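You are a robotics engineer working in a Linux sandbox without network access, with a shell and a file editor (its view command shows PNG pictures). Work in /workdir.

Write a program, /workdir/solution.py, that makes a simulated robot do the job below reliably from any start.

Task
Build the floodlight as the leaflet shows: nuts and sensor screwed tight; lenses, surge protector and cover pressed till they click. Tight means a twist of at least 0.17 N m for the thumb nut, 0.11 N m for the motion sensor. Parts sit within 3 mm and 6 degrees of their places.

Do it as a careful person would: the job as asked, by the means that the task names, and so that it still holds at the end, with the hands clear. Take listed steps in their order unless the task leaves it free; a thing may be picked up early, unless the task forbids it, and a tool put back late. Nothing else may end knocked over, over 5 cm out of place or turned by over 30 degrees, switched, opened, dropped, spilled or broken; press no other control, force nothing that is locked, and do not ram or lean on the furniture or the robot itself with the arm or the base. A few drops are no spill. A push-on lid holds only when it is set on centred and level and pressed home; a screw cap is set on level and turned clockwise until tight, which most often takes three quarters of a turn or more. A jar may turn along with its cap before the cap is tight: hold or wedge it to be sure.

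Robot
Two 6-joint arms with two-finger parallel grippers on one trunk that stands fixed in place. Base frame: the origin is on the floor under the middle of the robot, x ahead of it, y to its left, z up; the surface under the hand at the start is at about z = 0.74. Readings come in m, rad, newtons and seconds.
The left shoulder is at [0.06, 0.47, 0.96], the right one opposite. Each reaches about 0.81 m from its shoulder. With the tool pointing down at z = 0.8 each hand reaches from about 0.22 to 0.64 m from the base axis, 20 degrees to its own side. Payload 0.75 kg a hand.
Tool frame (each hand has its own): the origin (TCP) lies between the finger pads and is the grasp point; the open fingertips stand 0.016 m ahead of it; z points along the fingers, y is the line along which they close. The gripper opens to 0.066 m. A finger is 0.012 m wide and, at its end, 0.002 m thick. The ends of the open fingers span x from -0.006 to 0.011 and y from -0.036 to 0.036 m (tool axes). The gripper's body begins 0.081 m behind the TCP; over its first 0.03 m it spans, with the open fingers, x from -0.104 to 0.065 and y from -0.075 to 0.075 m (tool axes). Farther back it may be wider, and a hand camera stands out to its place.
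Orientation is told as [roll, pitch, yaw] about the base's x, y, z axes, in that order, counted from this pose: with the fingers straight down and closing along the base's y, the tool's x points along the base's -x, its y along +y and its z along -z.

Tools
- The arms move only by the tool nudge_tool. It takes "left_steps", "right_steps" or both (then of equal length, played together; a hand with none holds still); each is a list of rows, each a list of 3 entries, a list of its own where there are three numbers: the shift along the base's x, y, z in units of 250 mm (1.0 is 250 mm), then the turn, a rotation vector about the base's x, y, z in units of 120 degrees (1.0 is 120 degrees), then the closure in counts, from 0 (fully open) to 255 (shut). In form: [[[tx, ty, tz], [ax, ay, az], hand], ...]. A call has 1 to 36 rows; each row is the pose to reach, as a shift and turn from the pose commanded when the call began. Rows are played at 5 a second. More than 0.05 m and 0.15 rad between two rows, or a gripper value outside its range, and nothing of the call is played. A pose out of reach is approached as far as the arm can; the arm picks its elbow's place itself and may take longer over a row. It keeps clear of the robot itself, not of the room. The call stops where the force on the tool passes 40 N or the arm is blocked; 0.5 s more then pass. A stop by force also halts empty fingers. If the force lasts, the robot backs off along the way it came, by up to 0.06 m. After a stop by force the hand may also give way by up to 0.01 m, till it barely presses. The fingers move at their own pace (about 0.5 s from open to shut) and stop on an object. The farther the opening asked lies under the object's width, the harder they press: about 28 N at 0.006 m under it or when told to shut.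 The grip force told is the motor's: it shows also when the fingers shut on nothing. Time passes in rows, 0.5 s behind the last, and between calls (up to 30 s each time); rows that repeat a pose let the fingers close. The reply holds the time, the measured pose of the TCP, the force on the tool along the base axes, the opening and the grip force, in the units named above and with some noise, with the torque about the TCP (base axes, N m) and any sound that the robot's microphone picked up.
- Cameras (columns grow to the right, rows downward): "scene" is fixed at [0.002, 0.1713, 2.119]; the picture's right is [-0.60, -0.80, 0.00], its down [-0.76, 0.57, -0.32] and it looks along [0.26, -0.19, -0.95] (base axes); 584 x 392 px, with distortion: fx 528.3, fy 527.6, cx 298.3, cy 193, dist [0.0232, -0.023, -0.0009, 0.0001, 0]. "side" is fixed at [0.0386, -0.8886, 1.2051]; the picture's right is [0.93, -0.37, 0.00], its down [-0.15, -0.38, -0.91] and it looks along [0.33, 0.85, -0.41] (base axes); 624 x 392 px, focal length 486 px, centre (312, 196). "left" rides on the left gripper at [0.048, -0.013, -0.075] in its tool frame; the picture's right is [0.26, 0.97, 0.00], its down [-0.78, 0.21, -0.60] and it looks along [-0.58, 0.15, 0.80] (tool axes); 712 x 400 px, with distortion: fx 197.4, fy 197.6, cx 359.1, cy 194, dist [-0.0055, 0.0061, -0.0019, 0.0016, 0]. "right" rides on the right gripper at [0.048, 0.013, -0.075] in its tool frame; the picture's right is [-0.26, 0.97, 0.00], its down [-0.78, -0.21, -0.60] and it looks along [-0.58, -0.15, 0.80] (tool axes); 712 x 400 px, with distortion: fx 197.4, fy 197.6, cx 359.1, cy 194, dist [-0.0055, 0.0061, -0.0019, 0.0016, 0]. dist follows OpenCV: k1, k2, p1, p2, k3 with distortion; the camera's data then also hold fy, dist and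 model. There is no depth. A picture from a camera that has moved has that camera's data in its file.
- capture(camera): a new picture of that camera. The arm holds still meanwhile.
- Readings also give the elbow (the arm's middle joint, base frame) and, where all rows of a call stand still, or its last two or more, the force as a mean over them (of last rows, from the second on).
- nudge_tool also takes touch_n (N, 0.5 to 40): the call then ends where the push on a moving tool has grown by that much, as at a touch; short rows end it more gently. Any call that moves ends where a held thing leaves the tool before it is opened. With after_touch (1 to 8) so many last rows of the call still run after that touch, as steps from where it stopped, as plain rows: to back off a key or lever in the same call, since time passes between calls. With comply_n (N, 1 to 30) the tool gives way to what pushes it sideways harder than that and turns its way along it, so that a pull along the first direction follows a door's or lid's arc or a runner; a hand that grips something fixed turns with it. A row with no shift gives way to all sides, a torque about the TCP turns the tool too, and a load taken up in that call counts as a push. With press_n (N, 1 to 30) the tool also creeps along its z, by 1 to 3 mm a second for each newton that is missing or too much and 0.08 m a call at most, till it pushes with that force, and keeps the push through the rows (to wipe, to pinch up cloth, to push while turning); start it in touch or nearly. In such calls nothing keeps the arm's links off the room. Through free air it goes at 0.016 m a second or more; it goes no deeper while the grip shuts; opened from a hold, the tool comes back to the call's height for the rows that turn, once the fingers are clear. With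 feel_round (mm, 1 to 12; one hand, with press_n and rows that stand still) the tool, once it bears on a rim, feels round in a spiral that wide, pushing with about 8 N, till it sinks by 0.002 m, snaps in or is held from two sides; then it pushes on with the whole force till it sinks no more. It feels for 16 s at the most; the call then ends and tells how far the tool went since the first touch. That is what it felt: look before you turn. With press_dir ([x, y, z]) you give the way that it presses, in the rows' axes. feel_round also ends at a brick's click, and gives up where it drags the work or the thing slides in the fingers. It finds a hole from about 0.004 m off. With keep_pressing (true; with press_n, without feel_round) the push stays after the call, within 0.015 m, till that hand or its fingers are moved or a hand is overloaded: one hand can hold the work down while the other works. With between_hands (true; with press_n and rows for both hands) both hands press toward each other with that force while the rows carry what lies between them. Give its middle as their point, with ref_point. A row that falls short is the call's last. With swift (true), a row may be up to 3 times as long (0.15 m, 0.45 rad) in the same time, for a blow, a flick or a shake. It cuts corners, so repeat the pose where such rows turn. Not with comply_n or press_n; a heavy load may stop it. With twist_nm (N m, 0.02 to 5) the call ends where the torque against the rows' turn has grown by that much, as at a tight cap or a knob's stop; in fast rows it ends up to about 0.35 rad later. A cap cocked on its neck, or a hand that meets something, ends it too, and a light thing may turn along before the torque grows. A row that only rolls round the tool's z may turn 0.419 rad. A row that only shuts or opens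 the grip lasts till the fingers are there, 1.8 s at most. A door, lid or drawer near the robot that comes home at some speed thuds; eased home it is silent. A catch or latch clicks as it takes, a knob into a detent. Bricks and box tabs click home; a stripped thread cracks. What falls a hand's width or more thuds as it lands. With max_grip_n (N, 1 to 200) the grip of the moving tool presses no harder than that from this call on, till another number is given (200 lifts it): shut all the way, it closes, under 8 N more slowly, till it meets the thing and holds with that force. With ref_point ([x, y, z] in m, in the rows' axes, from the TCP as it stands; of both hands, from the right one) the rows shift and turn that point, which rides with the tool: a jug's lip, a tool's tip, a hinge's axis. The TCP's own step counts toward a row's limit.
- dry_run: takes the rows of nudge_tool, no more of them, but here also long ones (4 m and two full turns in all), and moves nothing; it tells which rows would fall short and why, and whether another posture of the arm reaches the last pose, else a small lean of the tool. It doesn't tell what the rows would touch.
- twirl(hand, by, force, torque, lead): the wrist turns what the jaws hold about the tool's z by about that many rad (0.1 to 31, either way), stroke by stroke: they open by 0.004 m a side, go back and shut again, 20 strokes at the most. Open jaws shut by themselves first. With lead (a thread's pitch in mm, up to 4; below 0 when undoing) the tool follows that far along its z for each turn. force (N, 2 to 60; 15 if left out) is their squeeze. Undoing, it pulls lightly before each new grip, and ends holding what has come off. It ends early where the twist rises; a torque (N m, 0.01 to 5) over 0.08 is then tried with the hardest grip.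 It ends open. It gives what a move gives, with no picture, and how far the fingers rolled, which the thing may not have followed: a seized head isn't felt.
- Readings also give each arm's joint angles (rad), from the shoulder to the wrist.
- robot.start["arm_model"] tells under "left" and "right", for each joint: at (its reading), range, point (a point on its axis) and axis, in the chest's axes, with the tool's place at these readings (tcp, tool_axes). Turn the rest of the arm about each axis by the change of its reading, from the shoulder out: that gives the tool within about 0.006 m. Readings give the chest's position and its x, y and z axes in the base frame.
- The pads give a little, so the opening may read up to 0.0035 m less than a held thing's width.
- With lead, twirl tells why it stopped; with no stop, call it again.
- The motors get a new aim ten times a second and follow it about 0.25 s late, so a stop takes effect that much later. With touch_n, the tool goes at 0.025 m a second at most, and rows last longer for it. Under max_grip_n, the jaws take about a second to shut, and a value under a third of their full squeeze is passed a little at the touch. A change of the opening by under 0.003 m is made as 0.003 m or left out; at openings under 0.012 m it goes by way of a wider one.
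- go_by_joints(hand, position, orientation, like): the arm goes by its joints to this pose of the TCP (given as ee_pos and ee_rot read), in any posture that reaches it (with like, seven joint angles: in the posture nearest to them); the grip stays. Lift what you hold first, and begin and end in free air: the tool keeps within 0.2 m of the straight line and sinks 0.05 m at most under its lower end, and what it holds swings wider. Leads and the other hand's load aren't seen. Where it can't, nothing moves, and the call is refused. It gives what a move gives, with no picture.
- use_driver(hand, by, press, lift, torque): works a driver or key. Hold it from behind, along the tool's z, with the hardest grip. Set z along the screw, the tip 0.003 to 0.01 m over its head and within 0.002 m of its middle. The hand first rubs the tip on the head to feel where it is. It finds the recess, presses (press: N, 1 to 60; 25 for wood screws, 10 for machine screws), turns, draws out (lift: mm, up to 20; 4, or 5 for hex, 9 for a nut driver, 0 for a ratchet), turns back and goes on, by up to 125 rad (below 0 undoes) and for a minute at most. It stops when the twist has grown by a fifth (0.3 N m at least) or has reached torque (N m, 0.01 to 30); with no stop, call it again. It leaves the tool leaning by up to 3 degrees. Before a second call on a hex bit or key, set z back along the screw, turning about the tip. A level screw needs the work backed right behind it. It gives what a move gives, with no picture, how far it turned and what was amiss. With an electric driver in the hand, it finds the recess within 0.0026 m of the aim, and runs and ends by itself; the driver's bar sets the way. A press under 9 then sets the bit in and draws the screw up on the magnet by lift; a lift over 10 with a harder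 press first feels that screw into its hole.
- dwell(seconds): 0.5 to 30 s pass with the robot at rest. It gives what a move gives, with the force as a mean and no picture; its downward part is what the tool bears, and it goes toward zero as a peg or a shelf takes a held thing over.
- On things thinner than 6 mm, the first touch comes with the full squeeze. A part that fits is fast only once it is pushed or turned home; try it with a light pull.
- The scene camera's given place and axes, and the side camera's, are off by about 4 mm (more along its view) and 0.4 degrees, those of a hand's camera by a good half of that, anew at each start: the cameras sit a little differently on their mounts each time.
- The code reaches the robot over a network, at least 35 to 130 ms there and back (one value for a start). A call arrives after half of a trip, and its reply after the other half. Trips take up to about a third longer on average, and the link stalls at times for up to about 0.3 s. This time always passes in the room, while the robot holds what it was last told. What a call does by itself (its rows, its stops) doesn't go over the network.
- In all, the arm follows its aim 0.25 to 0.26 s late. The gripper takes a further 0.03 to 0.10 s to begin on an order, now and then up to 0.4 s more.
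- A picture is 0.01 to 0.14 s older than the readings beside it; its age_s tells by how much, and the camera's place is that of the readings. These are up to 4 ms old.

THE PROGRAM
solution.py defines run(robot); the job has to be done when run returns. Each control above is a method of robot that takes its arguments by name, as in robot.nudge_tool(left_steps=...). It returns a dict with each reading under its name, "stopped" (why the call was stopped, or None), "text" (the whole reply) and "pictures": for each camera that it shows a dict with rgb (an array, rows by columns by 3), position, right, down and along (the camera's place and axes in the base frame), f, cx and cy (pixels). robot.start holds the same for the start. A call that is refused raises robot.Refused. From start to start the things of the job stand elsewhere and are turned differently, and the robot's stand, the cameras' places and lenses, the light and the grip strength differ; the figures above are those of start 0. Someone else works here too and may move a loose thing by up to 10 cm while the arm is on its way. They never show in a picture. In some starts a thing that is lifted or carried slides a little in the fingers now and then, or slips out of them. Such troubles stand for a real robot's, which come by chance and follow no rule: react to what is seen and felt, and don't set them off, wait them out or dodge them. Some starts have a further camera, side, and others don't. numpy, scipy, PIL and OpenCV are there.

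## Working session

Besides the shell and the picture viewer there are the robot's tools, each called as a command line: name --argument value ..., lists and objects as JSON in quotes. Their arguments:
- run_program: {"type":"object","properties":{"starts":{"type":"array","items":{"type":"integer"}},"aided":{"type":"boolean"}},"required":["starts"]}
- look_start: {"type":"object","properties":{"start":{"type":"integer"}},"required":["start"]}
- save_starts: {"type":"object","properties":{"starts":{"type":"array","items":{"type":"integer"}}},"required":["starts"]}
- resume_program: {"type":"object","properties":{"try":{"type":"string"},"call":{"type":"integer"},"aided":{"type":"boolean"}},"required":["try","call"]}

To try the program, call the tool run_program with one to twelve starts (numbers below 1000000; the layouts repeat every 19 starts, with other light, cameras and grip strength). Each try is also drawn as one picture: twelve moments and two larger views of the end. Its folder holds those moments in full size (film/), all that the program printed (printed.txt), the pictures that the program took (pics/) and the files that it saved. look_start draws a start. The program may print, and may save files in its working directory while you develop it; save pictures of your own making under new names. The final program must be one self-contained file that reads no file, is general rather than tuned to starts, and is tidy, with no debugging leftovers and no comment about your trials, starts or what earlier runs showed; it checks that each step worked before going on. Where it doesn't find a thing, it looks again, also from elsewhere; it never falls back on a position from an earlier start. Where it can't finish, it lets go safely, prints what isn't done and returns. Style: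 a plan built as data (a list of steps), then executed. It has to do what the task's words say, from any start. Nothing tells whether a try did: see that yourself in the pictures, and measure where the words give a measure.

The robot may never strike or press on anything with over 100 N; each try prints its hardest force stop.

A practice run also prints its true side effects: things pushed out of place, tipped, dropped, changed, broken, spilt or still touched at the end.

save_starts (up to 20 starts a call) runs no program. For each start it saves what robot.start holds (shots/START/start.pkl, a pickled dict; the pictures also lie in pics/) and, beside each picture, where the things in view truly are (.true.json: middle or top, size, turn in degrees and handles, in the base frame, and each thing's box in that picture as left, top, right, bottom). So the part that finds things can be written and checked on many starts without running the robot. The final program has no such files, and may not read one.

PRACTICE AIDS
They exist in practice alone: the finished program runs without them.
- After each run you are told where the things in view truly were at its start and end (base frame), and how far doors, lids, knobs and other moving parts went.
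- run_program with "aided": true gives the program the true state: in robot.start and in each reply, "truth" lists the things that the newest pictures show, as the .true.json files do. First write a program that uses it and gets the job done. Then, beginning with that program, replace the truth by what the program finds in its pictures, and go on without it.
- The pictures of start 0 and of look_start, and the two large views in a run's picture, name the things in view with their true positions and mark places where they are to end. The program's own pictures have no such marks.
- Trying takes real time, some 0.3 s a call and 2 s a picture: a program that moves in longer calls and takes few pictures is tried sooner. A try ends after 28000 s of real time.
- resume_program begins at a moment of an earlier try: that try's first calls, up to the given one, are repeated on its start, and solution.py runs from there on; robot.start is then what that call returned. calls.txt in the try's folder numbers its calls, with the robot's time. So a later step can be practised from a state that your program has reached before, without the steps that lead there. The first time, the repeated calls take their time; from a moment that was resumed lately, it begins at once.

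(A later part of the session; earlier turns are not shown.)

View /workdir/v/a.png

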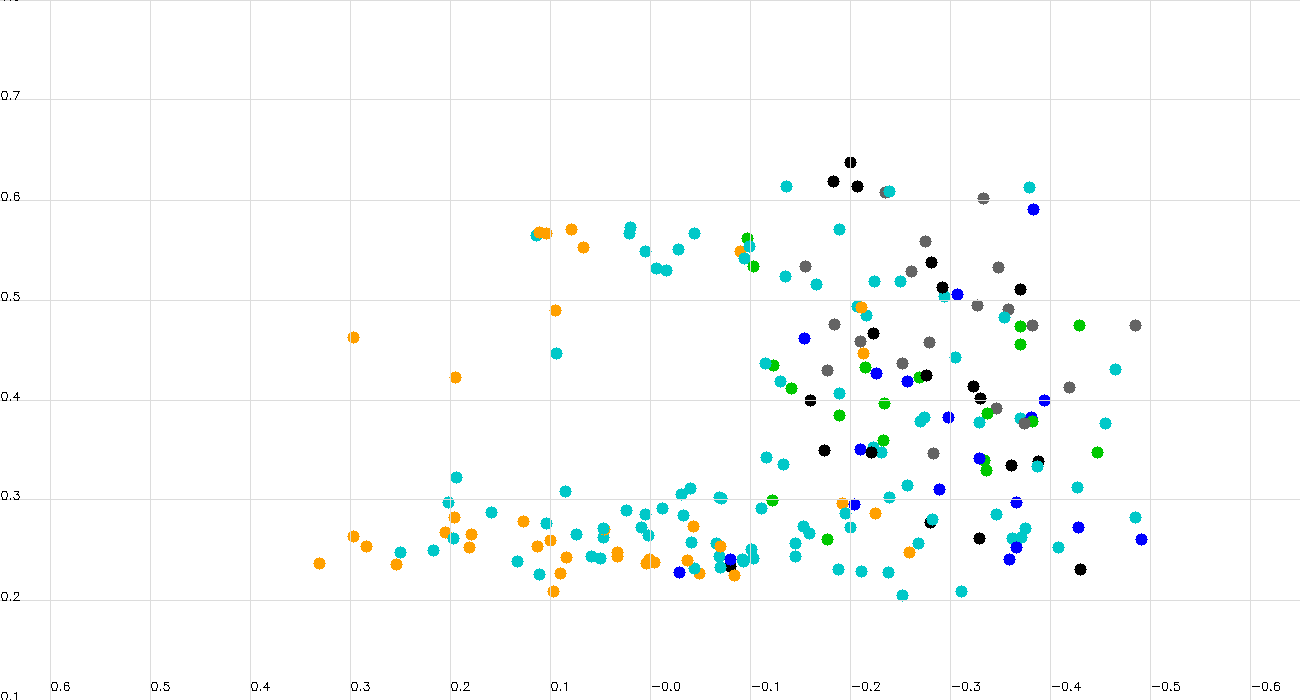

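```bash
cd /workdir; mkdir -p dev; cat > dev/base0.py <<'EOF'
import numpy as np, cv2, pickle, time
from scipy.spatial.transform import Rotation as Rot
R0=np.diag([-1.,1,-1])
def rpy(r,p,y): return Rot.from_euler('xyz',[r,p,y]).as_matrix()@R0
def rpyd(r,p,y): return rpy(*np.radians([r,p,y]))
LOG=[]
class Arm:
    def __init__(s,robot,name):
        s.r=robot; s.n=name; s.last=robot.start
        s.p=np.array(robot.start[name+'_ee_pos']); s.R=rpy(*robot.start[name+'_ee_rot']); s.g=0
    def rows(s,p,R,g,step=0.04,rstep=0.13,hold=0):
        d=np.array(p)-s.p; rv=Rot.from_matrix(R@s.R.T).as_rotvec()
        n=int(max(1,np.ceil(np.linalg.norm(d)/step),np.ceil(np.linalg.norm(rv)/rstep)))
        rows=[[list(map(float,d*k/n/0.25)),list(map(float,rv*k/n/np.radians(120))),int(g)] for k in range(1,n+1)]
        return rows+[rows[-1]]*hold
    def go(s,p=None,R=None,g=None,step=0.04,rstep=0.13,hold=0,**kw):
        p=s.p if p is None else np.array(p,float); R=s.R if R is None else R; g=s.g if g is None else g
        t=time.time()
        o=s.r.nudge_tool(**{s.n+'_steps':s.rows(p,R,g,step,rstep,hold)},**kw)
        s.p=p; s.R=R; s.g=g; s.last=o
        e=np.array(o[s.n+'_ee_pos'])-p; er=Rot.from_matrix(rpy(*o[s.n+'_ee_rot'])@R.T).as_rotvec()
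        print(s.n,'go',np.round(p,3),'err',np.round(e*1000,1),np.round(np.degrees(er),1),'F',o[s.n+'_contact_force'],'w',o[s.n+'_gripper_width'],o[s.n+'_grip_force'],'stop',o['stopped'],'t',o['clock'],list(o['pictures']),'%.1f'%(time.time()-t))
        LOG.append(dict(kind='go',arm=s.n,p=p,R=R,g=g,o={k:v for k,v in o.items() if k!='pictures'}))
        return o
    def cap(s,tag,cam=None):
        o=s.r.capture(camera=cam or s.n); s.last=o
        LOG.append(dict(kind='cap',tag=tag,arm=s.n,cam=cam or s.n,p=s.p,R=s.R,o=dict(o,pictures={k:dict(v) for k,v in o['pictures'].items()})))
        return o
def save(): pickle.dump(LOG,open('log.pkl','wb'))
EOF
cat > dev/e1.py <<'EOF'
def run(robot):
    L=Arm(robot,'left'); Rr=Arm(robot,'right')
    try:
        o=Rr.go([0.3,-0.35,1.05]); print(o['text']); print(o.keys())
        n=np.array([-np.cos(0.47),0,np.sin(0.47)]); up=np.array([np.sin(0.47),0,np.cos(0.47)])
        for h,ys in ((0.255,(0.23,0.13,0.03,-0.07)),(0.17,(-0.07,0.03,0.13,0.23)),(0.12,(0.17,-0.02))):
            for y in ys:
                p=np.array([0.6155,y,0.74])+up*h+n*0.05
                L.go(p,rpyd(0,-50 if h>0.15 else -40,-10),hold=1); o=L.cap('leaf')
        print(o['text']); print(o.get('truth'))
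        L.go([0.42,0.1,0.92],rpyd(0,0,0))
        for p,yaw in (([0.42,0.05,0.88],0),([0.42,0.06,0.82],0),([0.47,0.06,0.82],0),([0.39,0.0,0.83],-90),([0.42,0.29,0.86],0),([0.39,0.29,0.82],-90),([0.39,0.29,0.82],90)):
            L.go(p,rpyd(0,0,yaw),hold=1); L.cap('body')
        L.go([0.3,0.35,1.0],rpyd(0,0,0))
        L.cap('scene','scene'); L.cap('side','side')
        for p,yaw in (([0.42,-0.05,0.88],0),([0.47,-0.07,0.82],0),([0.36,-0.283,0.82],0),([0.36,-0.447,0.8],0),([0.431,-0.465,0.79],0),([0.591,-0.383,0.80],0),([0.60,-0.22,0.80],20),([0.3,-0.1,0.85],20),([0.241,0,0.79],60)):
            Rr.go(p,rpyd(0,0,yaw),hold=1); Rr.cap('part')
    finally: save()
EOF
cat dev/base0.py dev/e1.py > solution.py
```

```text
(no output)
```

run_program --starts '[0]' --aided true

```text
start 0: the program ran to its end; ended at 63 s after 57 calls; force stops 0; side effects: none; picture: runs/002_start0/film.png
truly, at the start (base frame, m): diode board middle [0.392, 0.252, 0.757], turned 0.0 degrees; lens plate middle [0.392, 0.328, 0.759], turned 0.0 degrees; lamp driver middle [0.348, -0.447, 0.751], turned 45.0 degrees; thumb nut middle [0.241, 0.001, 0.746], turned -111.0 degrees; thumb nut middle [0.553, 0.067, 0.746], turned -136.0 degrees; frosted lens middle [0.288, 0.159, 0.749], turned 27.0 degrees; frosted lens middle [0.382, -0.37, 0.749], turned 159.0 degrees; frosted lens middle [0.253, -0.408, 0.749], turned 67.0 degrees; frosted lens middle [0.257, -0.066, 0.749], turned 4.0 degrees; frosted lens middle [0.431, -0.465, 0.749], turned -112.0 degrees; surge protector middle [0.591, -0.383, 0.752], turned -111.0 degrees; gear cover middle [0.347, -0.283, 0.755], turned 158.0 degrees; motion sensor middle [0.638, -0.2, 0.755], turned 79.0 degrees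; floodlight body middle [0.422, -0.001, 0.766], turned -90.0 degrees; leaflet middle [0.712, 0.074, 0.873], turned -91.0 degrees
truly, at the end (base frame, m): diode board middle [0.392, 0.252, 0.757], turned 0.0 degrees; lens plate middle [0.392, 0.328, 0.759], turned 0.0 degrees; lamp driver middle [0.348, -0.447, 0.751], turned 45.0 degrees; thumb nut middle [0.241, 0.001, 0.746], turned -111.0 degrees; thumb nut middle [0.553, 0.067, 0.746], turned -136.0 degrees; frosted lens middle [0.288, 0.159, 0.749], turned 27.0 degrees; frosted lens middle [0.382, -0.37, 0.749], turned 159.0 degrees; frosted lens middle [0.253, -0.408, 0.749], turned 67.0 degrees; frosted lens middle [0.257, -0.066, 0.749], turned 4.0 degrees; frosted lens middle [0.431, -0.465, 0.749], turned -112.0 degrees; surge protector middle [0.591, -0.383, 0.752], turned -111.0 degrees; gear cover middle [0.284, -0.233, 0.755], turned 157.0 degrees; motion sensor middle [0.638, -0.2, 0.755], turned 79.0 degrees; floodlight body middle [0.422, -0.001, 0.766], turned -90.0 degrees
': [0.712, 0.074, 0.873], 'size': [0.42, 0.193, 0.265], 'yaw': -91.0, 'tilt': 0, 'foot_top_z': [0.74, 1.005]}, {'name': 'floodlight body', 'centre': [0.422, -0.001, 0.766], 'size': [0.268, 0.15, 0.047], 'yaw': -90.0, 'tilt': 0, 'foot_top_z': [0.743, 0.79]}]
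left go [0.42 0.1  0.92] err [-1.000e-01  1.677e+02 -9.000e-01] [-0.5  0.3  0. ] F [10.3, -5.8, -2.7] w 0.0661 0.2 stop None t 19.8 [] 1.6
left go [0.42 0.05 0.88] err [ -5.9 172.4   5.2] [-0.5  0.3 -0.1] F [-7.7, 6.0, 0.6] w 0.0661 0.1 stop None t 21.0 [] 1.1
left go [0.42 0.06 0.82] err [ -2.9 169.8   9.4] [-0.9 -0.3 -0. ] F [1.6, -1.4, 4.9] w 0.0661 0.0 stop None t 22.4 [] 1.1
left go [0.47 0.06 0.82] err [ -6.  171.1   4.2] [-0.8 -0.1  0.1] F [-10.4, 6.1, 1.0] w 0.0661 0.1 stop None t 23.8 [] 1.0
left go [0.39 0.   0.83] err [ -3.6 172.8  -4.4] [0.4 2.7 0.4] F [10.5, -9.6, -4.6] w 0.0661 0.0 stop None t 27.4 [] 2.8
left go [0.42 0.29 0.86] err [ -3.4 167.2   0.7] [-1.1  0.3 -0.1] F [9.3, 0.1, -4.2] w 0.0661 0.1 stop None t 30.9 [] 2.9
left go [0.39 0.29 0.82] err [ -1.3 169.1   7.8] [-1.   1.8  0.7] F [3.5, 0.0, 3.1] w 0.0661 0.1 stop None t 34.5 [] 2.9
left go [0.39 0.29 0.82] err [ -4.3 169.5   2.5] [0.9 0.  0. ] F [4.2, -0.4, -4.7] w 0.0661 0.0 stop None t 40.4 [] 4.9
left go [0.3  0.35 1.  ] err [ -2.4 166.6   2.9] [-1.3  0.6  0.2] F [1.3, -0.6, -6.3] w 0.0661 0.1 stop None t 43.7 [] 2.8
right go [ 0.42 -0.05  0.88] err [-3.3 -2.9 -4.8] [-0.4  0.1  0. ] F [-6.7, -7.6, 2.0] w 0.0661 0.0 stop None t 46.8 [] 2.3
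right go [ 0.47 -0.07  0.82] err [-4.3 -4.7 -4.5] [-0.4  0.2 -0.3] F [-14.0, -13.0, 2.9] w 0.0661 0.0 stop None t 48.4 [] 1.1
right go [ 0.36  -0.283  0.82 ] err [-4.2 -2.3 -3.8] [-0.2  0.5 -0.1] F [9.4, 6.5, -4.7] w 0.0661 0.1 stop None t 50.5 [] 1.9
right go [ 0.36  -0.447  0.8  ] err [-3.5  1.2 -0.9] [ 0.5  0.6 -0. ] F [8.3, 1.1, -3.6] w 0.0661 0.1 stop None t 52.5 [] 1.5
right go [ 0.431 -0.465  0.79 ] err [-3.8  1.5 -0.4] [0.7 0.  0. ] F [-10.0, 0.1, 3.0] w 0.0661 0.0 stop None t 53.9 [] 1.0
right go [ 0.591 -0.383  0.8  ] err [-6.3  1.9 -4. ] [ 0.7  0.3 -0. ] F [-15.5, -2.7, 1.7] w 0.0661 0.0 stop None t 55.9 [] 1.7
right go [ 0.6  -0.22  0.8 ] err [-4.4  0.1 -2.3] [ 0.4  0.4 -0. ] F [-23.3, -10.4, 1.0] w 0.0661 0.0 stop None t 57.8 [] 1.7
right go [ 0.3  -0.1   0.85] err [-4.1 -2.6 -9.4] [-0.8  0.7  0. ] F [8.6, 12.0, -3.3] w 0.0661 0.1 stop None t 60.5 [] 2.6
right go [0.241 0.    0.79 ] err [-0.5 -5.  -1. ] [ 0.1  0.5 -0.3] F [-6.0, -12.8, 2.5] w 0.0661 0.0 stop None t 62.7 [] 1.7
```

```bash
cd /workdir; ls runs/002_start0 runs/002_start0/pics; head -60 runs/002_start0/printed.txt | cut -c1-400; head -20 runs/002_start0/calls.txt | cut -c1-200
```

```text
runs/002_start0:
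calls.txt
film
film.png
log.pkl
pics
printed.txt
solution.py

runs/002_start0/pics:
000_left.json
000_left.png
000_right.json
000_right.png
000_scene.json
000_scene.png
000_side.json
000_side.png
003_left.json
003_left.png
006_left.json
006_left.png
008_left.json
008_left.png
010_left.json
010_left.png
012_left.json
012_left.png
015_left.json
015_left.png
017_left.json
017_left.png
019_left.json
019_left.png
021_left.json
021_left.png
024_left.json
024_left.png
027_left.json
027_left.png
029_left.json
029_left.png
032_left.json
032_left.png
034_left.json
034_left.png
037_left.json
037_left.png
039_left.json
039_left.png
042_left.json
042_left.png
044_scene.json
044_scene.png
045_side.json
045_side.png
047_right.json
047_right.png
049_right.json
049_right.png
052_right.json
052_right.png
054_right.json
054_right.png
056_right.json
056_right.png
059_right.json
059_right.png
061_right.json
061_right.png
063_right.json
063_right.png
066_right.json
066_right.png
right go [ 0.3  -0.35  1.05] err [2.1 3.  2.1] [ 0.2  0.4 -0.1] F [7.5, 3.7, 5.4] w 0.0661 0.0 stop None t 1.2 [] 1.1
clock: 1.2
left_ee_pos: [0.3499, 0.0389, 0.9568]
left_ee_rot: [0.014, 0.009, -0.006]
left_contact_force: [3.1, -4.3, 1.7]
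left_torque: [0.27, 0.2, -0.02]
left_gripper_width: 0.0661
left_grip_force: 0.1
left_joint angles: [0.979, 0.621, 0.0, 0.993, 0.0, 1.545, 0.974]
left_elbow: [0.1841, 0.2852, 1.1692]
right_ee_pos: [0.3021, -0.347, 1.0521]
right_ee_rot: [-0.006, 0.017, 0.0]
right_contact_force: [7.5, 3.7, 5.4]
right_torque: [-0.04, 0.31, -0.01]
right_gripper_width: 0.0661
right_grip_force: 0.0
right_joint angles: [0.468, -0.276, 0.0, 1.89, 0.003, 1.546, 0.468]
right_elbow: [0.0379, -0.4812, 1.2648]
right joints allow a turn about the tool's z of: [2.443, -3.491]
chest position: [-0.0, 0.0, 0.9599]
chest axes: [[1.0, 0.0, 0.0], [0.0, 1.0, 0.0], [0.0, 0.0, 1.0]]
dict_keys(['stopped', 'text', 'clock', 'left_ee_pos', 'left_ee_rot', 'left_contact_force', 'left_torque', 'left_gripper_width', 'left_grip_force', 'left_joint angles', 'left_elbow', 'right_ee_pos', 'right_ee_rot', 'right_contact_force', 'right_torque', 'right_gripper_width', 'right_grip_force', 'right_joint angles', 'right_elbow', "right joints allow a turn about the tool's z of", 'chest position'
left go [0.686 0.23  0.99 ] err [ 0.5  4.8 -1.3] [-0.2  1.  -0.3] F [-14.8, 7.1, -0.9] w 0.0661 0.1 stop None t 4.1 [] 2.1
left go [0.686 0.13  0.99 ] err [-1.8 -1.4 -0.9] [-0.3  0.7 -0.9] F [-19.6, 13.2, -3.3] w 0.0661 0.0 stop None t 5.7 [] 1.1
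left go [0.686 0.03  0.99 ] err [ -2.9  69.6 -11.9] [ 0.4  1.5 -0.8] F [-1.2, 0.5, -0.7] w 0.0661 0.1 stop None t 6.9 [] 1.0
left go [ 0.686 -0.07   0.99 ] err [ -1.7 169.4 -13.4] [ 0.4  1.1 -0.8] F [2.4, -1.5, -2.4] w 0.0661 0.1 stop None t 7.9 [] 0.8
left go [ 0.648 -0.07   0.914] err [ -4.4 170.8 -20.3] [ 0.6  1.5 -0.6] F [18.2, -14.8, -3.4] w 0.0661 0.1 stop None t 9.6 [] 1.3
left go [0.648 0.03  0.914] err [ -0.9 172.4 -16.2] [ 0.2  1.4 -0.5] F [15.0, -8.8, -5.4] w 0.0661 0.0 stop None t 11.2 [] 1.3
left go [0.648 0.13  0.914] err [ -1.3 172.6 -12.7] [-0.2  1.6 -0.5] F [13.8, -5.8, -5.4] w 0.0661 0.0 stop None t 12.8 [] 1.3
left go [0.648 0.23  0.914] err [ -2.3 168.7 -10.6] [-0.7  1.1 -0.8] F [13.5, -1.6, -6.1] w 0.0661 0.1 stop None t 14.3 [] 1.3
left go [0.625 0.17  0.87 ] err [ -8.  168.4  -0. ] [-0.9  0.3 -0.8] F [-10.8, 3.4, 1.7] w 0.0661 0.0 stop None t 15.7 [] 1.0
left go [ 0.625 -0.02   0.87 ] err [ -6.4 168.6  -0.9] [-0.6  0.4 -0.8] F [-13.0, 9.0, 1.0] w 0.0661 0.2 stop None t 17.7 [] 1.8
taken
[{'name': 'diode board', 'centre': [0.392, 0.252, 0.757], 'size': [0.2, 0.044, 0.003], 'yaw': 0.0, 'tilt': 0, 'foot_top_z': [0.756, 0.759]}, {'name': 'lens plate', 'centre': [0.392, 0.328, 0.759], 'size': [0.2, 0.04, 0.006], 'yaw': 0.0, 'tilt': 0, 'foot_top_z': [0.756, 0.762]}, {'name': 'lamp driver', 'centre': [0.348, -0.447, 0.751], 'size': [0.07, 0.036, 0.022], 'yaw': 45.0, 'tilt': 0, 'foot_top
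left go [0.42 0.1  0.92] err [-1.000e-01  1.677e+02 -9.000e-01] [-0.5  0.3  0. ] F [10.3, -5.8, -2.7] w 0.0661 0.2 stop None t 19.8 [] 1.6
left go [0.42 0.05 0.88] err [ -5.9 172.4   5.2] [-0.5  0.3 -0.1] F [-7.7, 6.0, 0.6] w 0.0661 0.1 stop None t 21.0 [] 1.1
left go [0.42 0.06 0.82] err [ -2.9 169.8   9.4] [-0.9 -0.3 -0. ] F [1.6, -1.4, 4.9] w 0.0661 0.0 stop None t 22.4 [] 1.1
left go [0.47 0.06 0.82] err [ -6.  171.1   4.2] [-0.8 -0.1  0.1] F [-10.4, 6.1, 1.0] w 0.0661 0.1 stop None t 23.8 [] 1.0
left go [0.39 0.   0.83] err [ -3.6 172.8  -4.4] [0.4 2.7 0.4] F [10.5, -9.6, -4.6] w 0.0661 0.0 stop None t 27.4 [] 2.8
left go [0.42 0.29 0.86] err [ -3.4 167.2   0.7] [-1.1  0.3 -0.1] F [9.3, 0.1, -4.2] w 0.0661 0.1 stop None t 30.9 [] 2.9
left go [0.39 0.29 0.82] err [ -1.3 169.1   7.8] [-1.   1.8  0.7] F [3.5, 0.0, 3.1] w 0.0661 0.1 stop None t 34.5 [] 2.9
left go [0.39 0.29 0.82] err [ -4.3 169.5   2.5] [0.9 0.  0. ] F [4.2, -0.4, -4.7] w 0.0661 0.0 stop None t 40.4 [] 4.9
left go [0.3  0.35 1.  ] err [ -2.4 166.6   2.9] [-1.3  0.6  0.2] F [1.3, -0.6, -6.3] w 0.0661 0.1 stop None t 43.7 [] 2.8
right go [ 0.42 -0.05  0.88] err [-3.3 -2.9 -4.8] [-0.4  0.1  0. ] F [-6.7, -7.6, 2.0] w 0.0661 0.0 stop None t 46.8 [] 2.3
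right go [ 0.47 -0.07  0.82] err [-4.3 -4.7 -4.5] [-0.4  0.2 -0.3] F [-14.0, -13.0, 2.9] w 0.0661 0.0 stop None t 48.4 [] 1.1
right go [ 0.36  -0.283  0.82 ] err [-4.2 -2.3 -3.8] [-0.2  0.5 -0.1] F [9.4, 6.5, -4.7] w 0.0661 0.1 stop None t 50.5 [] 1.9
right go [ 0.36  -0.447  0.8  ] err [-3.5  1.2 -0.9] [ 0.5  0.6 -0. ] F [8.3, 1.1, -3.6] w 0.0661 0.1 stop None t 52.5 [] 1.5
right go [ 0.431 -0.465  0.79 ] err [-3.8  1.5 -0.4] [0.7 0.  0. ] F [-10.0, 0.1, 3.0] w 0.0661 0.0 stop None t 53.9 [] 1.0
right go [ 0.591 -0.383  0.8  ] err [-6.3  1.9 -4. ] [ 0.7  0.3 -0. ] F [-15.5, -2.7, 1.7] w 0.0661 0.0 stop None t 55.9 [] 1.7
right go [ 0.6  -0.22  0.8 ] err [-4.4  0.1 -2.3] [ 0.4  0.4 -0. ] F [-23.3, -10.4, 1.0] w 0.0661 0.0 stop None t 57.8 [] 1.7
right go [ 0.3  -0.1   0.85] err [-4.1 -2.6 -9.4] [-0.8  0.7  0. ] F [8.6, 12.0, -3.3] w 0.0661 0.1 stop None t 60.5 [] 2.6
right go [0.241 0.    0.79 ] err [-0.5 -5.  -1. ] [ 0.1  0.5 -0.3] F [-6.0, -12.8, 2.5] w 0.0661 0.0 stop None t 62.7 [] 1.7
1 1.2 s nudge_tool
2 4.1 s nudge_tool
3 4.2 s capture
4 5.7 s nudge_tool
5 5.8 s capture
6 6.9 s nudge_tool
7 7.0 s capture
8 7.9 s nudge_tool
9 8.0 s capture
10 9.6 s nudge_tool
11 9.7 s capture
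12 11.2 s nudge_tool
13 11.3 s capture
14 12.8 s nudge_tool
15 12.9 s capture
16 14.3 s nudge_tool
17 14.4 s capture
18 15.7 s nudge_tool
19 15.8 s capture
20 17.7 s nudge_tool
```

```bash
cd /workdir; cat > dev/mont.py <<'EOF'
import sys,pickle,cv2,numpy as np
def caps(run):
    L=pickle.load(open(run+'/log.pkl','rb')); return [l for l in L if l['kind']=='cap']
def grid(ims,n):
    h=max(i.shape[0] for i in ims); w=max(i.shape[1] for i in ims)
    ims=[cv2.copyMakeBorder(i,0,h-i.shape[0],0,w-i.shape[1],0) for i in ims]
    while len(ims)%n: ims.append(np.zeros_like(ims[0]))
    return np.vstack([np.hstack(ims[i:i+n]) for i in range(0,len(ims),n)])
def bgr(c): return np.ascontiguousarray(c['o']['pictures'][c['cam']]['rgb'][:,:,::-1])
EOF
python3 -c "
import sys; sys.path.insert(0,'dev')
from mont import *
C=caps('runs/002_start0')
cv2.imwrite('v/a.png',grid([bgr(c)[::-1,::-1] for c in [C[i] for i in (0,1,2,4,5,9)]],2))
"
```

```text
(no output)
```

View /workdir/v/a.png

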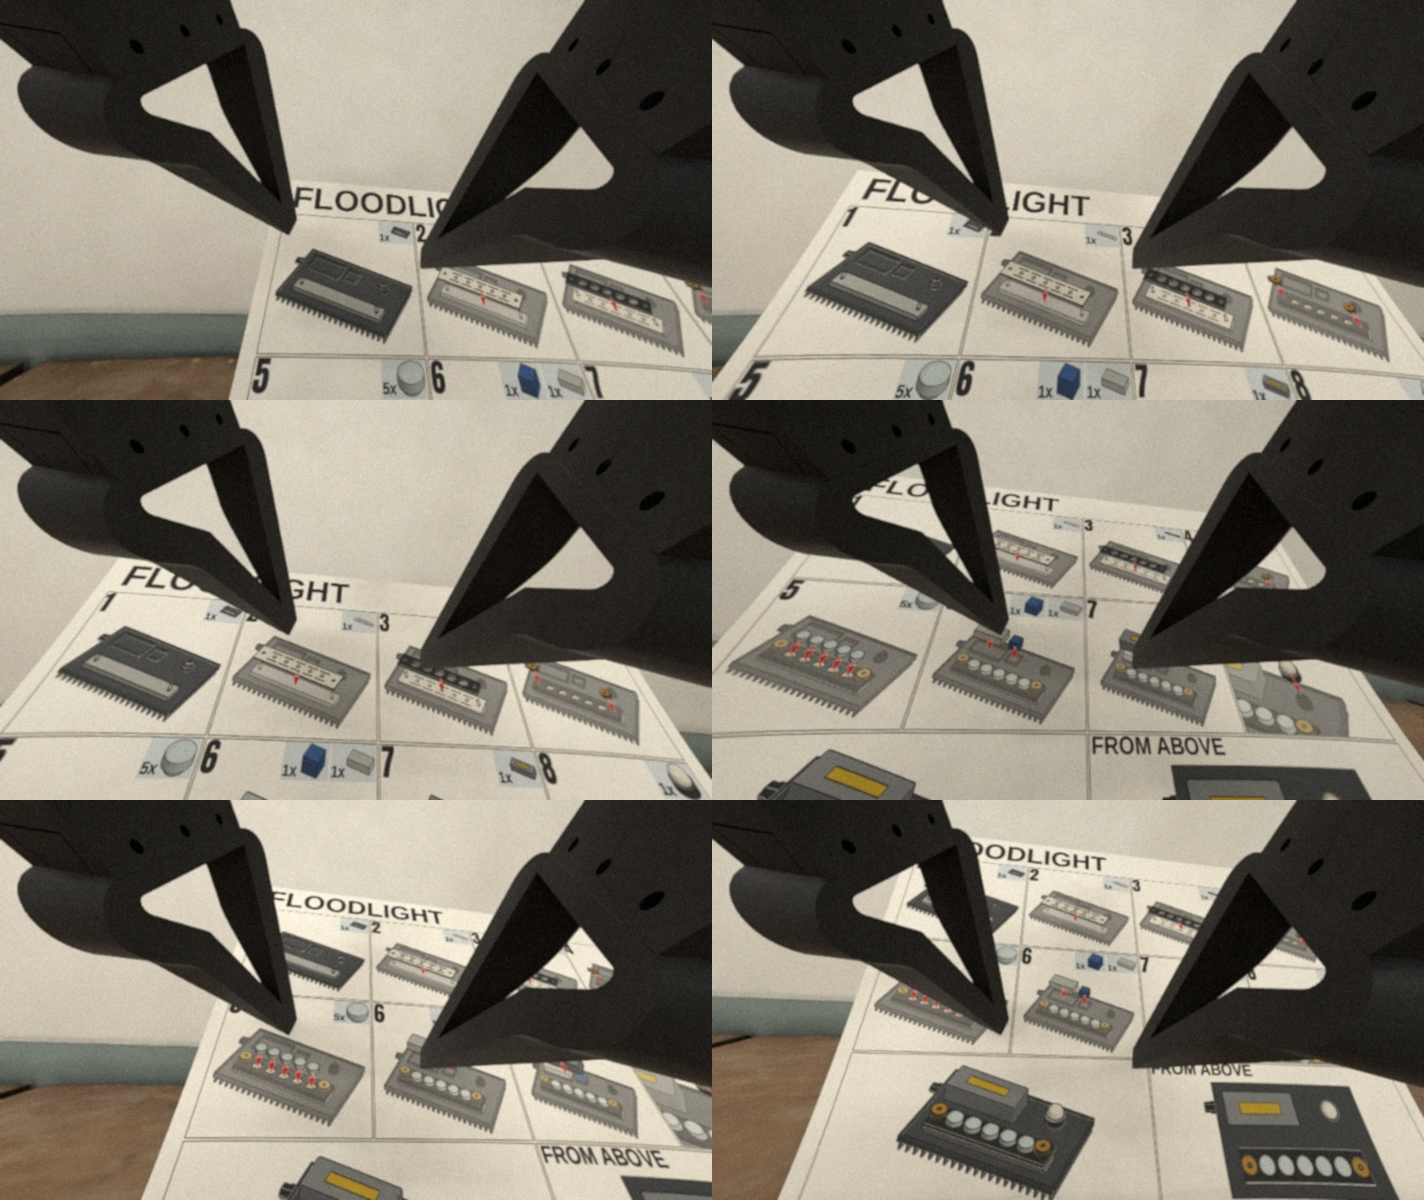

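```bash
cd /workdir; python3 -c "
import sys; sys.path.insert(0,'dev')
from mont import *
C=caps('runs/002_start0')
cv2.imwrite('v/a.png',grid([bgr(c)[::-1,::-1] for c in [C[i] for i in (19,20,22,23,24,25,26,27)]],2))
"
```

```text
(no output)
```

View /workdir/v/a.png

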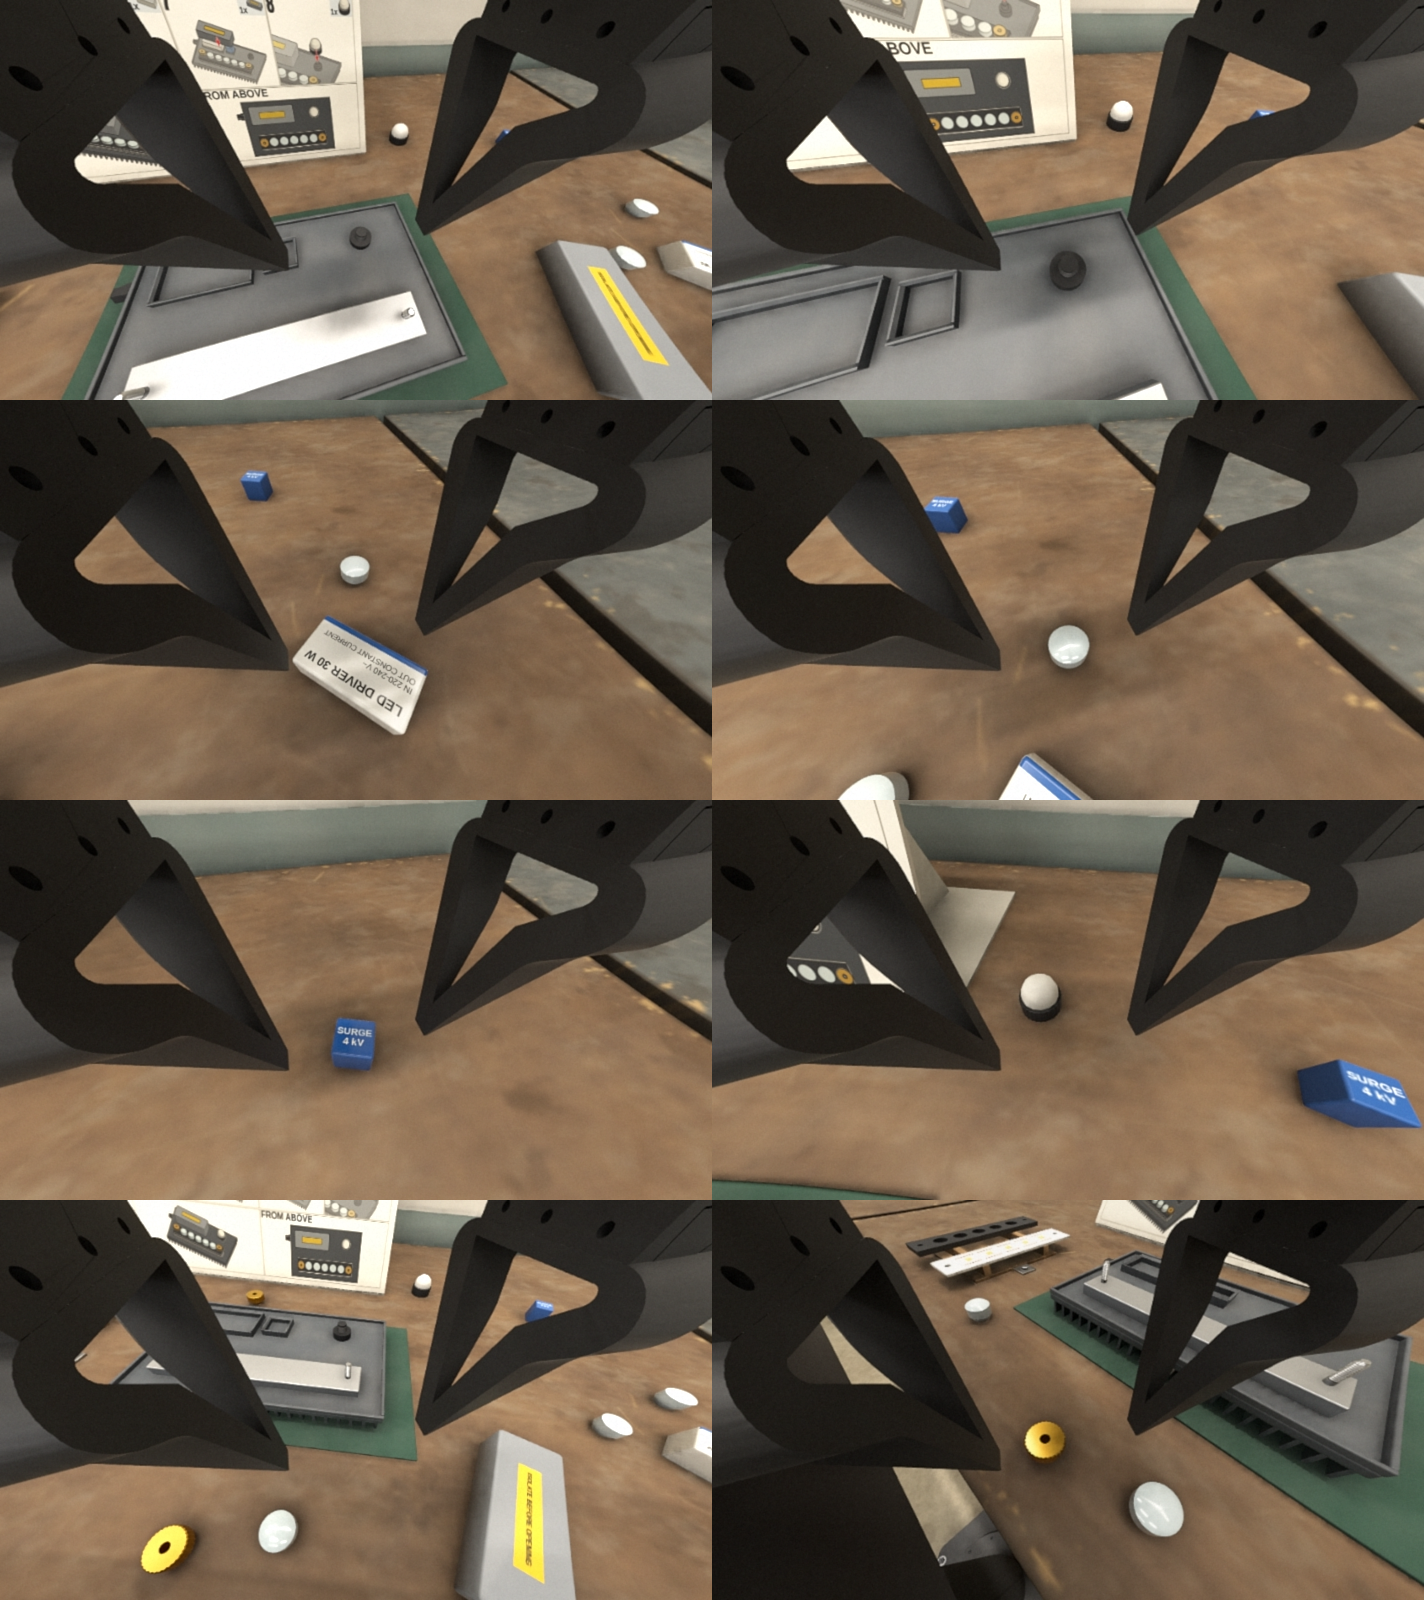

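View /workdir/runs/002_start0/film.png

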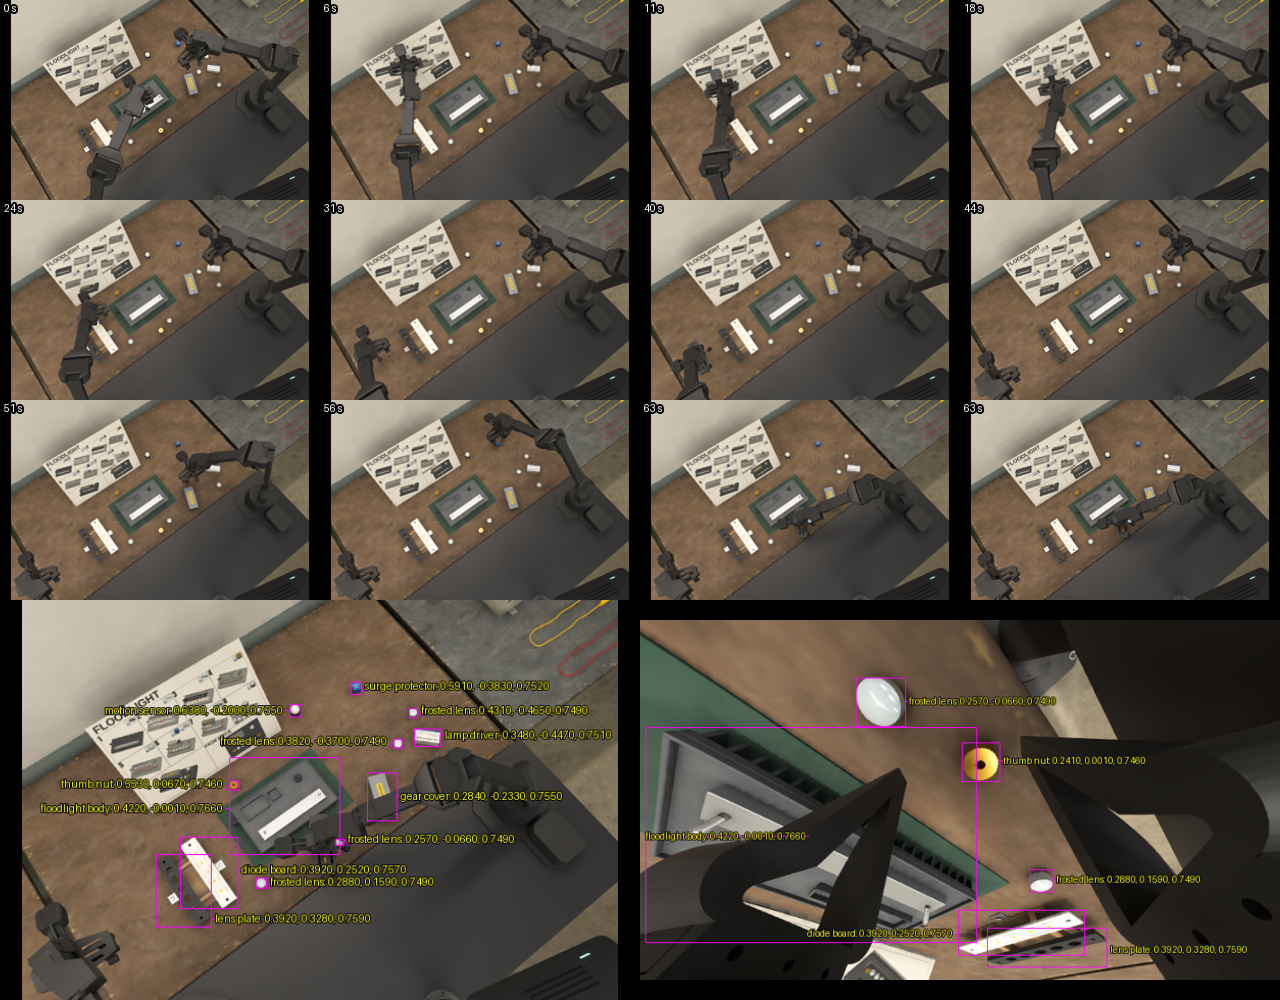

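```bash
cd /workdir; cat >> dev/base0.py <<'EOF'
def rotv(v): return cv2.Rodrigues(np.asarray(v,float))[0]
def logr(R): return Rot.from_matrix(R).as_rotvec()
class Kin:
    J=[0,1,3,4,5,6]
    def __init__(s,start,name):
        m=start['arm_model'][name]; c=np.array([0,0,0.96])
        s.q0=np.array(m['at'])[s.J]; s.ax=np.array(m['axis'])[s.J]; s.ax/=np.linalg.norm(s.ax,axis=1)[:,None]
        s.pt=np.array(m['point'])[s.J]+c; s.rng=np.array(m['range'])[s.J]; s.p0=np.array(m['tcp'])+c
        s.R0=Rot.from_matrix(np.array(m['tool_axes']).T).as_matrix()
    def fk(s,q,jac=False):
        R=np.eye(3); t=np.zeros(3); A=[]; P=[]
        for a,p,d in zip(s.ax,s.pt,q-s.q0):
            A.append(R@a); P.append(R@p+t); Q=rotv(a*d); t=t+R@(p-Q@p); R=R@Q
        p=R@s.p0+t; R=R@s.R0
        if jac:
            A=np.array(A); P=np.array(P); return p,R,np.vstack([np.cross(A,p-P).T,A.T]),P
        return p,R
    def ik(s,p,R,q=None):
        q=(s.q0 if q is None else q).copy()
        for i in range(60):
            pp,RR,J,_=s.fk(q,True); e=np.r_[p-pp,logr(R@RR.T)]
            if np.abs(e).max()<1e-6: return q
            d=np.linalg.solve(J.T@J+1e-7*np.eye(6),J.T@e); q=np.clip(q+d*min(1,0.3/np.abs(d).max()),s.rng[:,0],s.rng[:,1])
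        return None
EOF
cat > dev/e2.py <<'EOF'
def run(robot):
    A={n:Arm(robot,n) for n in ('left','right')}
    rng=np.random.default_rng(1)
    T={t['name']:t for t in robot.start['truth']}
    B=np.array(T['floodlight body']['centre'])
    try:
        A['right'].go([0.3,-0.45,1.0],rpyd(0,0,0)); A['left'].go([0.3,0.45,1.0],rpyd(0,0,0))
        o=robot.dry_run(left_steps=[[[0.1,0,0],[0,0,0],0]]); print(o)
        o=robot.dry_run(left_steps=[[[3,0,0],[0,0,0],0]]); print(o['text'])
        A['left'].cap('scene','scene')
        for n,sg in (('left',1),('right',-1)):
            a=A[n]; K=Kin(robot.start,n); sh=np.array([0.06,0.47*sg,0.96])
            poses=[]
            for tgt,N in ((B,26),(B+[-0.03,0.29,0],10 if n=='left' else 0)):
                ps=[]
                while len(ps)<N:
                    yaw=rng.uniform(-110,110)-sg*45; R=rpyd(rng.normal()*8*(len(ps)%2),rng.normal()*8*(len(ps)%2),yaw)
                    z=rng.uniform(0.825,0.93)
                    look=tgt+[rng.uniform(-.05,.05),rng.uniform(-.1,.1) if tgt is B else 0,0]
                    p=look+R@np.array([-0.02,0,0])-R[:,2]*(z-look[2])
                    if np.linalg.norm(p-0.2*R[:,2]-sh)<0.585: ps.append((yaw*sg,p,R))
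                ps.sort(key=lambda x:x[0],reverse=tgt is not B); poses+=ps
            a.go(poses[0][1]+[0,0,0.05],poses[0][2])
            for _,p,R in poses:
                a.go(p,R,hold=1); a.cap('body')
            a.go([0.3,0.45*sg,1.0],rpyd(0,0,0))
    finally: save()
EOF
cat dev/base0.py dev/e2.py > solution.py
```

```text
(no output)
```

run_program --starts '[0]' --aided true

```text
start 0: the program ran to its end; ended at 121 s after 133 calls; force stops 0; side effects: none; picture: runs/003_start0/film.png
truly, at the start (base frame, m): diode board middle [0.392, 0.252, 0.757], turned 0.0 degrees; lens plate middle [0.392, 0.328, 0.759], turned 0.0 degrees; lamp driver middle [0.348, -0.447, 0.751], turned 45.0 degrees; thumb nut middle [0.241, 0.001, 0.746], turned -111.0 degrees; thumb nut middle [0.553, 0.067, 0.746], turned -136.0 degrees; frosted lens middle [0.288, 0.159, 0.749], turned 27.0 degrees; frosted lens middle [0.382, -0.37, 0.749], turned 159.0 degrees; frosted lens middle [0.253, -0.408, 0.749], turned 67.0 degrees; frosted lens middle [0.257, -0.066, 0.749], turned 4.0 degrees; frosted lens middle [0.431, -0.465, 0.749], turned -112.0 degrees; surge protector middle [0.591, -0.383, 0.752], turned -111.0 degrees; gear cover middle [0.347, -0.283, 0.755], turned 158.0 degrees; motion sensor middle [0.638, -0.2, 0.755], turned 79.0 degrees; floodlight body middle [0.422, -0.001, 0.766], turned -90.0 degrees; leaflet middle [0.712, 0.074, 0.873], turned -91.0 degrees
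truly, at the end (base frame, m): diode board middle [0.392, 0.252, 0.757], turned 0.0 degrees; lens plate middle [0.392, 0.328, 0.759], turned 0.0 degrees; lamp driver middle [0.348, -0.447, 0.751], turned 45.0 degrees; thumb nut middle [0.241, 0.001, 0.746], turned -111.0 degrees; thumb nut middle [0.553, 0.067, 0.746], turned -136.0 degrees; frosted lens middle [0.288, 0.159, 0.749], turned 27.0 degrees; frosted lens middle [0.382, -0.37, 0.749], turned 159.0 degrees; frosted lens middle [0.253, -0.408, 0.749], turned 67.0 degrees; frosted lens middle [0.257, -0.066, 0.749], turned 4.0 degrees; frosted lens middle [0.431, -0.465, 0.749], turned -112.0 degrees; surge protector middle [0.591, -0.383, 0.752], turned -111.0 degrees; gear cover middle [0.347, -0.283, 0.755], turned 158.0 degrees; motion sensor middle [0.638, -0.2, 0.755], turned 79.0 degrees
.0661 0.0 stop None t 90.2 [] 1.4
right go [ 0.441 -0.098  0.928] err [ -0.4  -2.5 -15.2] [-0.5  2.4  0.1] F [11.6, 11.2, -1.2] w 0.0661 0.0 stop None t 91.9 [] 1.4
right go [ 0.469 -0.067  0.872] err [-2.7 -3.5 -4.5] [ 0.2  1.3 -0.1] F [-16.6, -16.4, -2.8] w 0.0661 0.0 stop None t 93.3 [] 1.0
right go [ 0.399 -0.061  0.89 ] err [ -2.   -2.2 -12.1] [-0.7  1.8  0.3] F [13.0, 16.3, -1.6] w 0.0661 0.1 stop None t 94.9 [] 1.3
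right go [ 0.39  -0.035  0.87 ] err [ 0.4 -4.9 -2.4] [0.1 0.4 0.2] F [-12.1, -15.3, -1.3] w 0.0661 0.2 stop None t 96.5 [] 1.3
right go [ 0.438 -0.06   0.846] err [-2.3 -1.2 -2.3] [0.3 0.7 0.1] F [-15.1, -17.3, -0.7] w 0.0661 0.1 stop None t 97.8 [] 1.2
right go [ 0.405 -0.051  0.905] err [ -2.4  -1.1 -14.8] [-1.1  1.3 -0.1] F [15.2, 18.9, -0.1] w 0.0661 0.2 stop None t 99.1 [] 1.2
right go [ 0.482 -0.064  0.901] err [-2.3 -3.5 -4.3] [-0.4  0.5 -0.2] F [-15.7, -13.6, -1.0] w 0.0661 0.0 stop None t 100.5 [] 1.3
right go [ 0.411 -0.078  0.863] err [ -2.9  -3.  -15.2] [-0.8  1.4  0.3] F [14.1, 15.3, -3.0] w 0.0661 0.0 stop None t 102.0 [] 1.3
right go [ 0.431 -0.066  0.856] err [-3.  -2.  -2.6] [-0.   0.2  0.6] F [-12.5, -13.9, -0.7] w 0.0661 0.1 stop None t 103.8 [] 1.2
right go [ 0.448 -0.059  0.88 ] err [-2.6 -3.1 -3.2] [-0.2  0.1  0.3] F [-15.5, -16.7, -2.0] w 0.0661 0.1 stop None t 104.9 [] 0.7
right go [ 0.414 -0.079  0.863] err [ -3.1  -4.1 -14.4] [-1.2  0.8  0.2] F [14.7, 14.7, -1.9] w 0.0661 0.1 stop None t 106.3 [] 0.9
right go [ 0.413 -0.068  0.859] err [-1.7 -3.6 -2.8] [-0.3 -0.2  0.2] F [-11.6, -13.6, -0.5] w 0.0661 0.1 stop None t 107.8 [] 1.2
right go [ 0.457 -0.051  0.901] err [-0.6 -4.3 -5.1] [-0.3  0.1 -0. ] F [-13.5, -16.9, -3.2] w 0.0661 0.0 stop None t 109.3 [] 0.9
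right go [ 0.395 -0.06   0.871] err [ -2.8  -5.  -15.5] [-1.7  0.4  0.1] F [14.2, 15.7, -2.4] w 0.0661 0.1 stop None t 110.8 [] 1.0
right go [ 0.385 -0.017  0.829] err [-4.  -4.2 -3.5] [-1.4  0.1 -0.1] F [-6.0, -10.3, 3.0] w 0.0661 0.1 stop None t 112.8 [] 1.3
right go [ 0.425 -0.077  0.884] err [ -3.4  -3.8 -17.1] [-2.3  0.9 -0.4] F [0.7, 0.2, -6.3] w 0.0661 0.2 stop None t 114.3 [] 1.2
right go [0.427 0.006 0.852] err [ 1.3 -4.1 -2.9] [-1.6 -0.3 -0.3] F [-15.6, -17.1, -0.2] w 0.0661 0.1 stop None t 115.9 [] 1.1
right go [ 0.454 -0.051  0.836] err [-2.  -1.3 -2.4] [-0.8 -0.4 -0. ] F [-2.4, -1.7, 1.8] w 0.0661 0.1 stop None t 117.5 [] 1.3
right go [ 0.3  -0.45  1.  ] err [-0.5 -0.6  2.3] [ 0.6 -0.1 -0.1] F [7.8, 1.2, 1.3] w 0.0661 0.0 stop None t 120.7 [] 2.5
```

```bash
cd /workdir; head -8 runs/003_start0/printed.txt | cut -c1-600; python3 -c "
import sys; sys.path.insert(0,'dev')
from mont import *
C=caps('runs/003_start0')
cv2.imwrite('v/a.png',grid([bgr(c)[::-1,::-1] for c in [C[i] for i in (2,8,14,22,27,30,33,36)]],2))
print(C[2]['o'].keys(), C[2]['o']['pictures']['left'].keys())
"
```

```text
right go [ 0.3  -0.45  1.  ] err [0.6 0.7 1.4] [0.4 0.5 0.1] F [8.8, 0.7, 4.3] w 0.0661 0.0 stop None t 1.9 [] 1.7
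left go [0.3  0.45 1.  ] err [2.6 0.2 8.8] [-0.7 -0.1  0.3] F [7.6, 0.4, 0.7] w 0.0661 0.1 stop None t 4.8 [] 2.3
{'stopped': None, 'text': 'every row is in reach', 'every row is in reach': '', 'truth': [{'name': 'diode board', 'centre': [0.392, 0.252, 0.757], 'size': [0.2, 0.044, 0.003], 'yaw': 0.0, 'tilt': 0, 'foot_top_z': [0.756, 0.759]}, {'name': 'lens plate', 'centre': [0.392, 0.328, 0.759], 'size': [0.2, 0.04, 0.006], 'yaw': 0.0, 'tilt': 0, 'foot_top_z': [0.756, 0.762]}, {'name': 'lamp driver', 'centre': [0.348, -0.447, 0.751], 'size': [0.07, 0.036, 0.022], 'yaw': 45.0, 'tilt': 0, 'foot_top_z': [0.74, 0.762]}, {'name': 'thumb nut', 'centre': [0.241, 0.001, 0.746], 'size': [0.025, 0.025, 0.013], 'yaw
left hand would fall short: row 1 (row 1: the arm is stretched; short by 0.437 m and 0.0 rad; no clear posture reaches the last pose from here)
left go [0.391 0.066 0.931] err [-0.2  0.6  3.6] [1.4 2.  0.5] F [-11.1, 14.3, -2.9] w 0.0661 0.0 stop None t 10.2 [] 4.1
left go [0.391 0.066 0.881] err [-0.4  0.   7.4] [1.  1.7 0.1] F [1.7, -2.2, 4.9] w 0.0661 0.2 stop None t 11.4 [] 1.8
left go [0.371 0.079 0.885] err [-1.6  1.8 -5.9] [2.2 2.6 0. ] F [11.1, -14.6, -1.6] w 0.0661 0.1 stop None t 12.6 [] 0.9
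left go [0.435 0.063 0.834] err [-1.9  0.9  3.3] [1.4 1.7 0.1] F [-17.2, 14.8, 0.2] w 0.0661 0.0 stop None t 14.2 [] 1.2
dict_keys(['stopped', 'text', 'taken', 'truth', 'pictures']) dict_keys(['position', 'right', 'down', 'along', 'f', 'cx', 'cy', 'fy', 'dist', 'model', 'age_s', 'rgb'])
```

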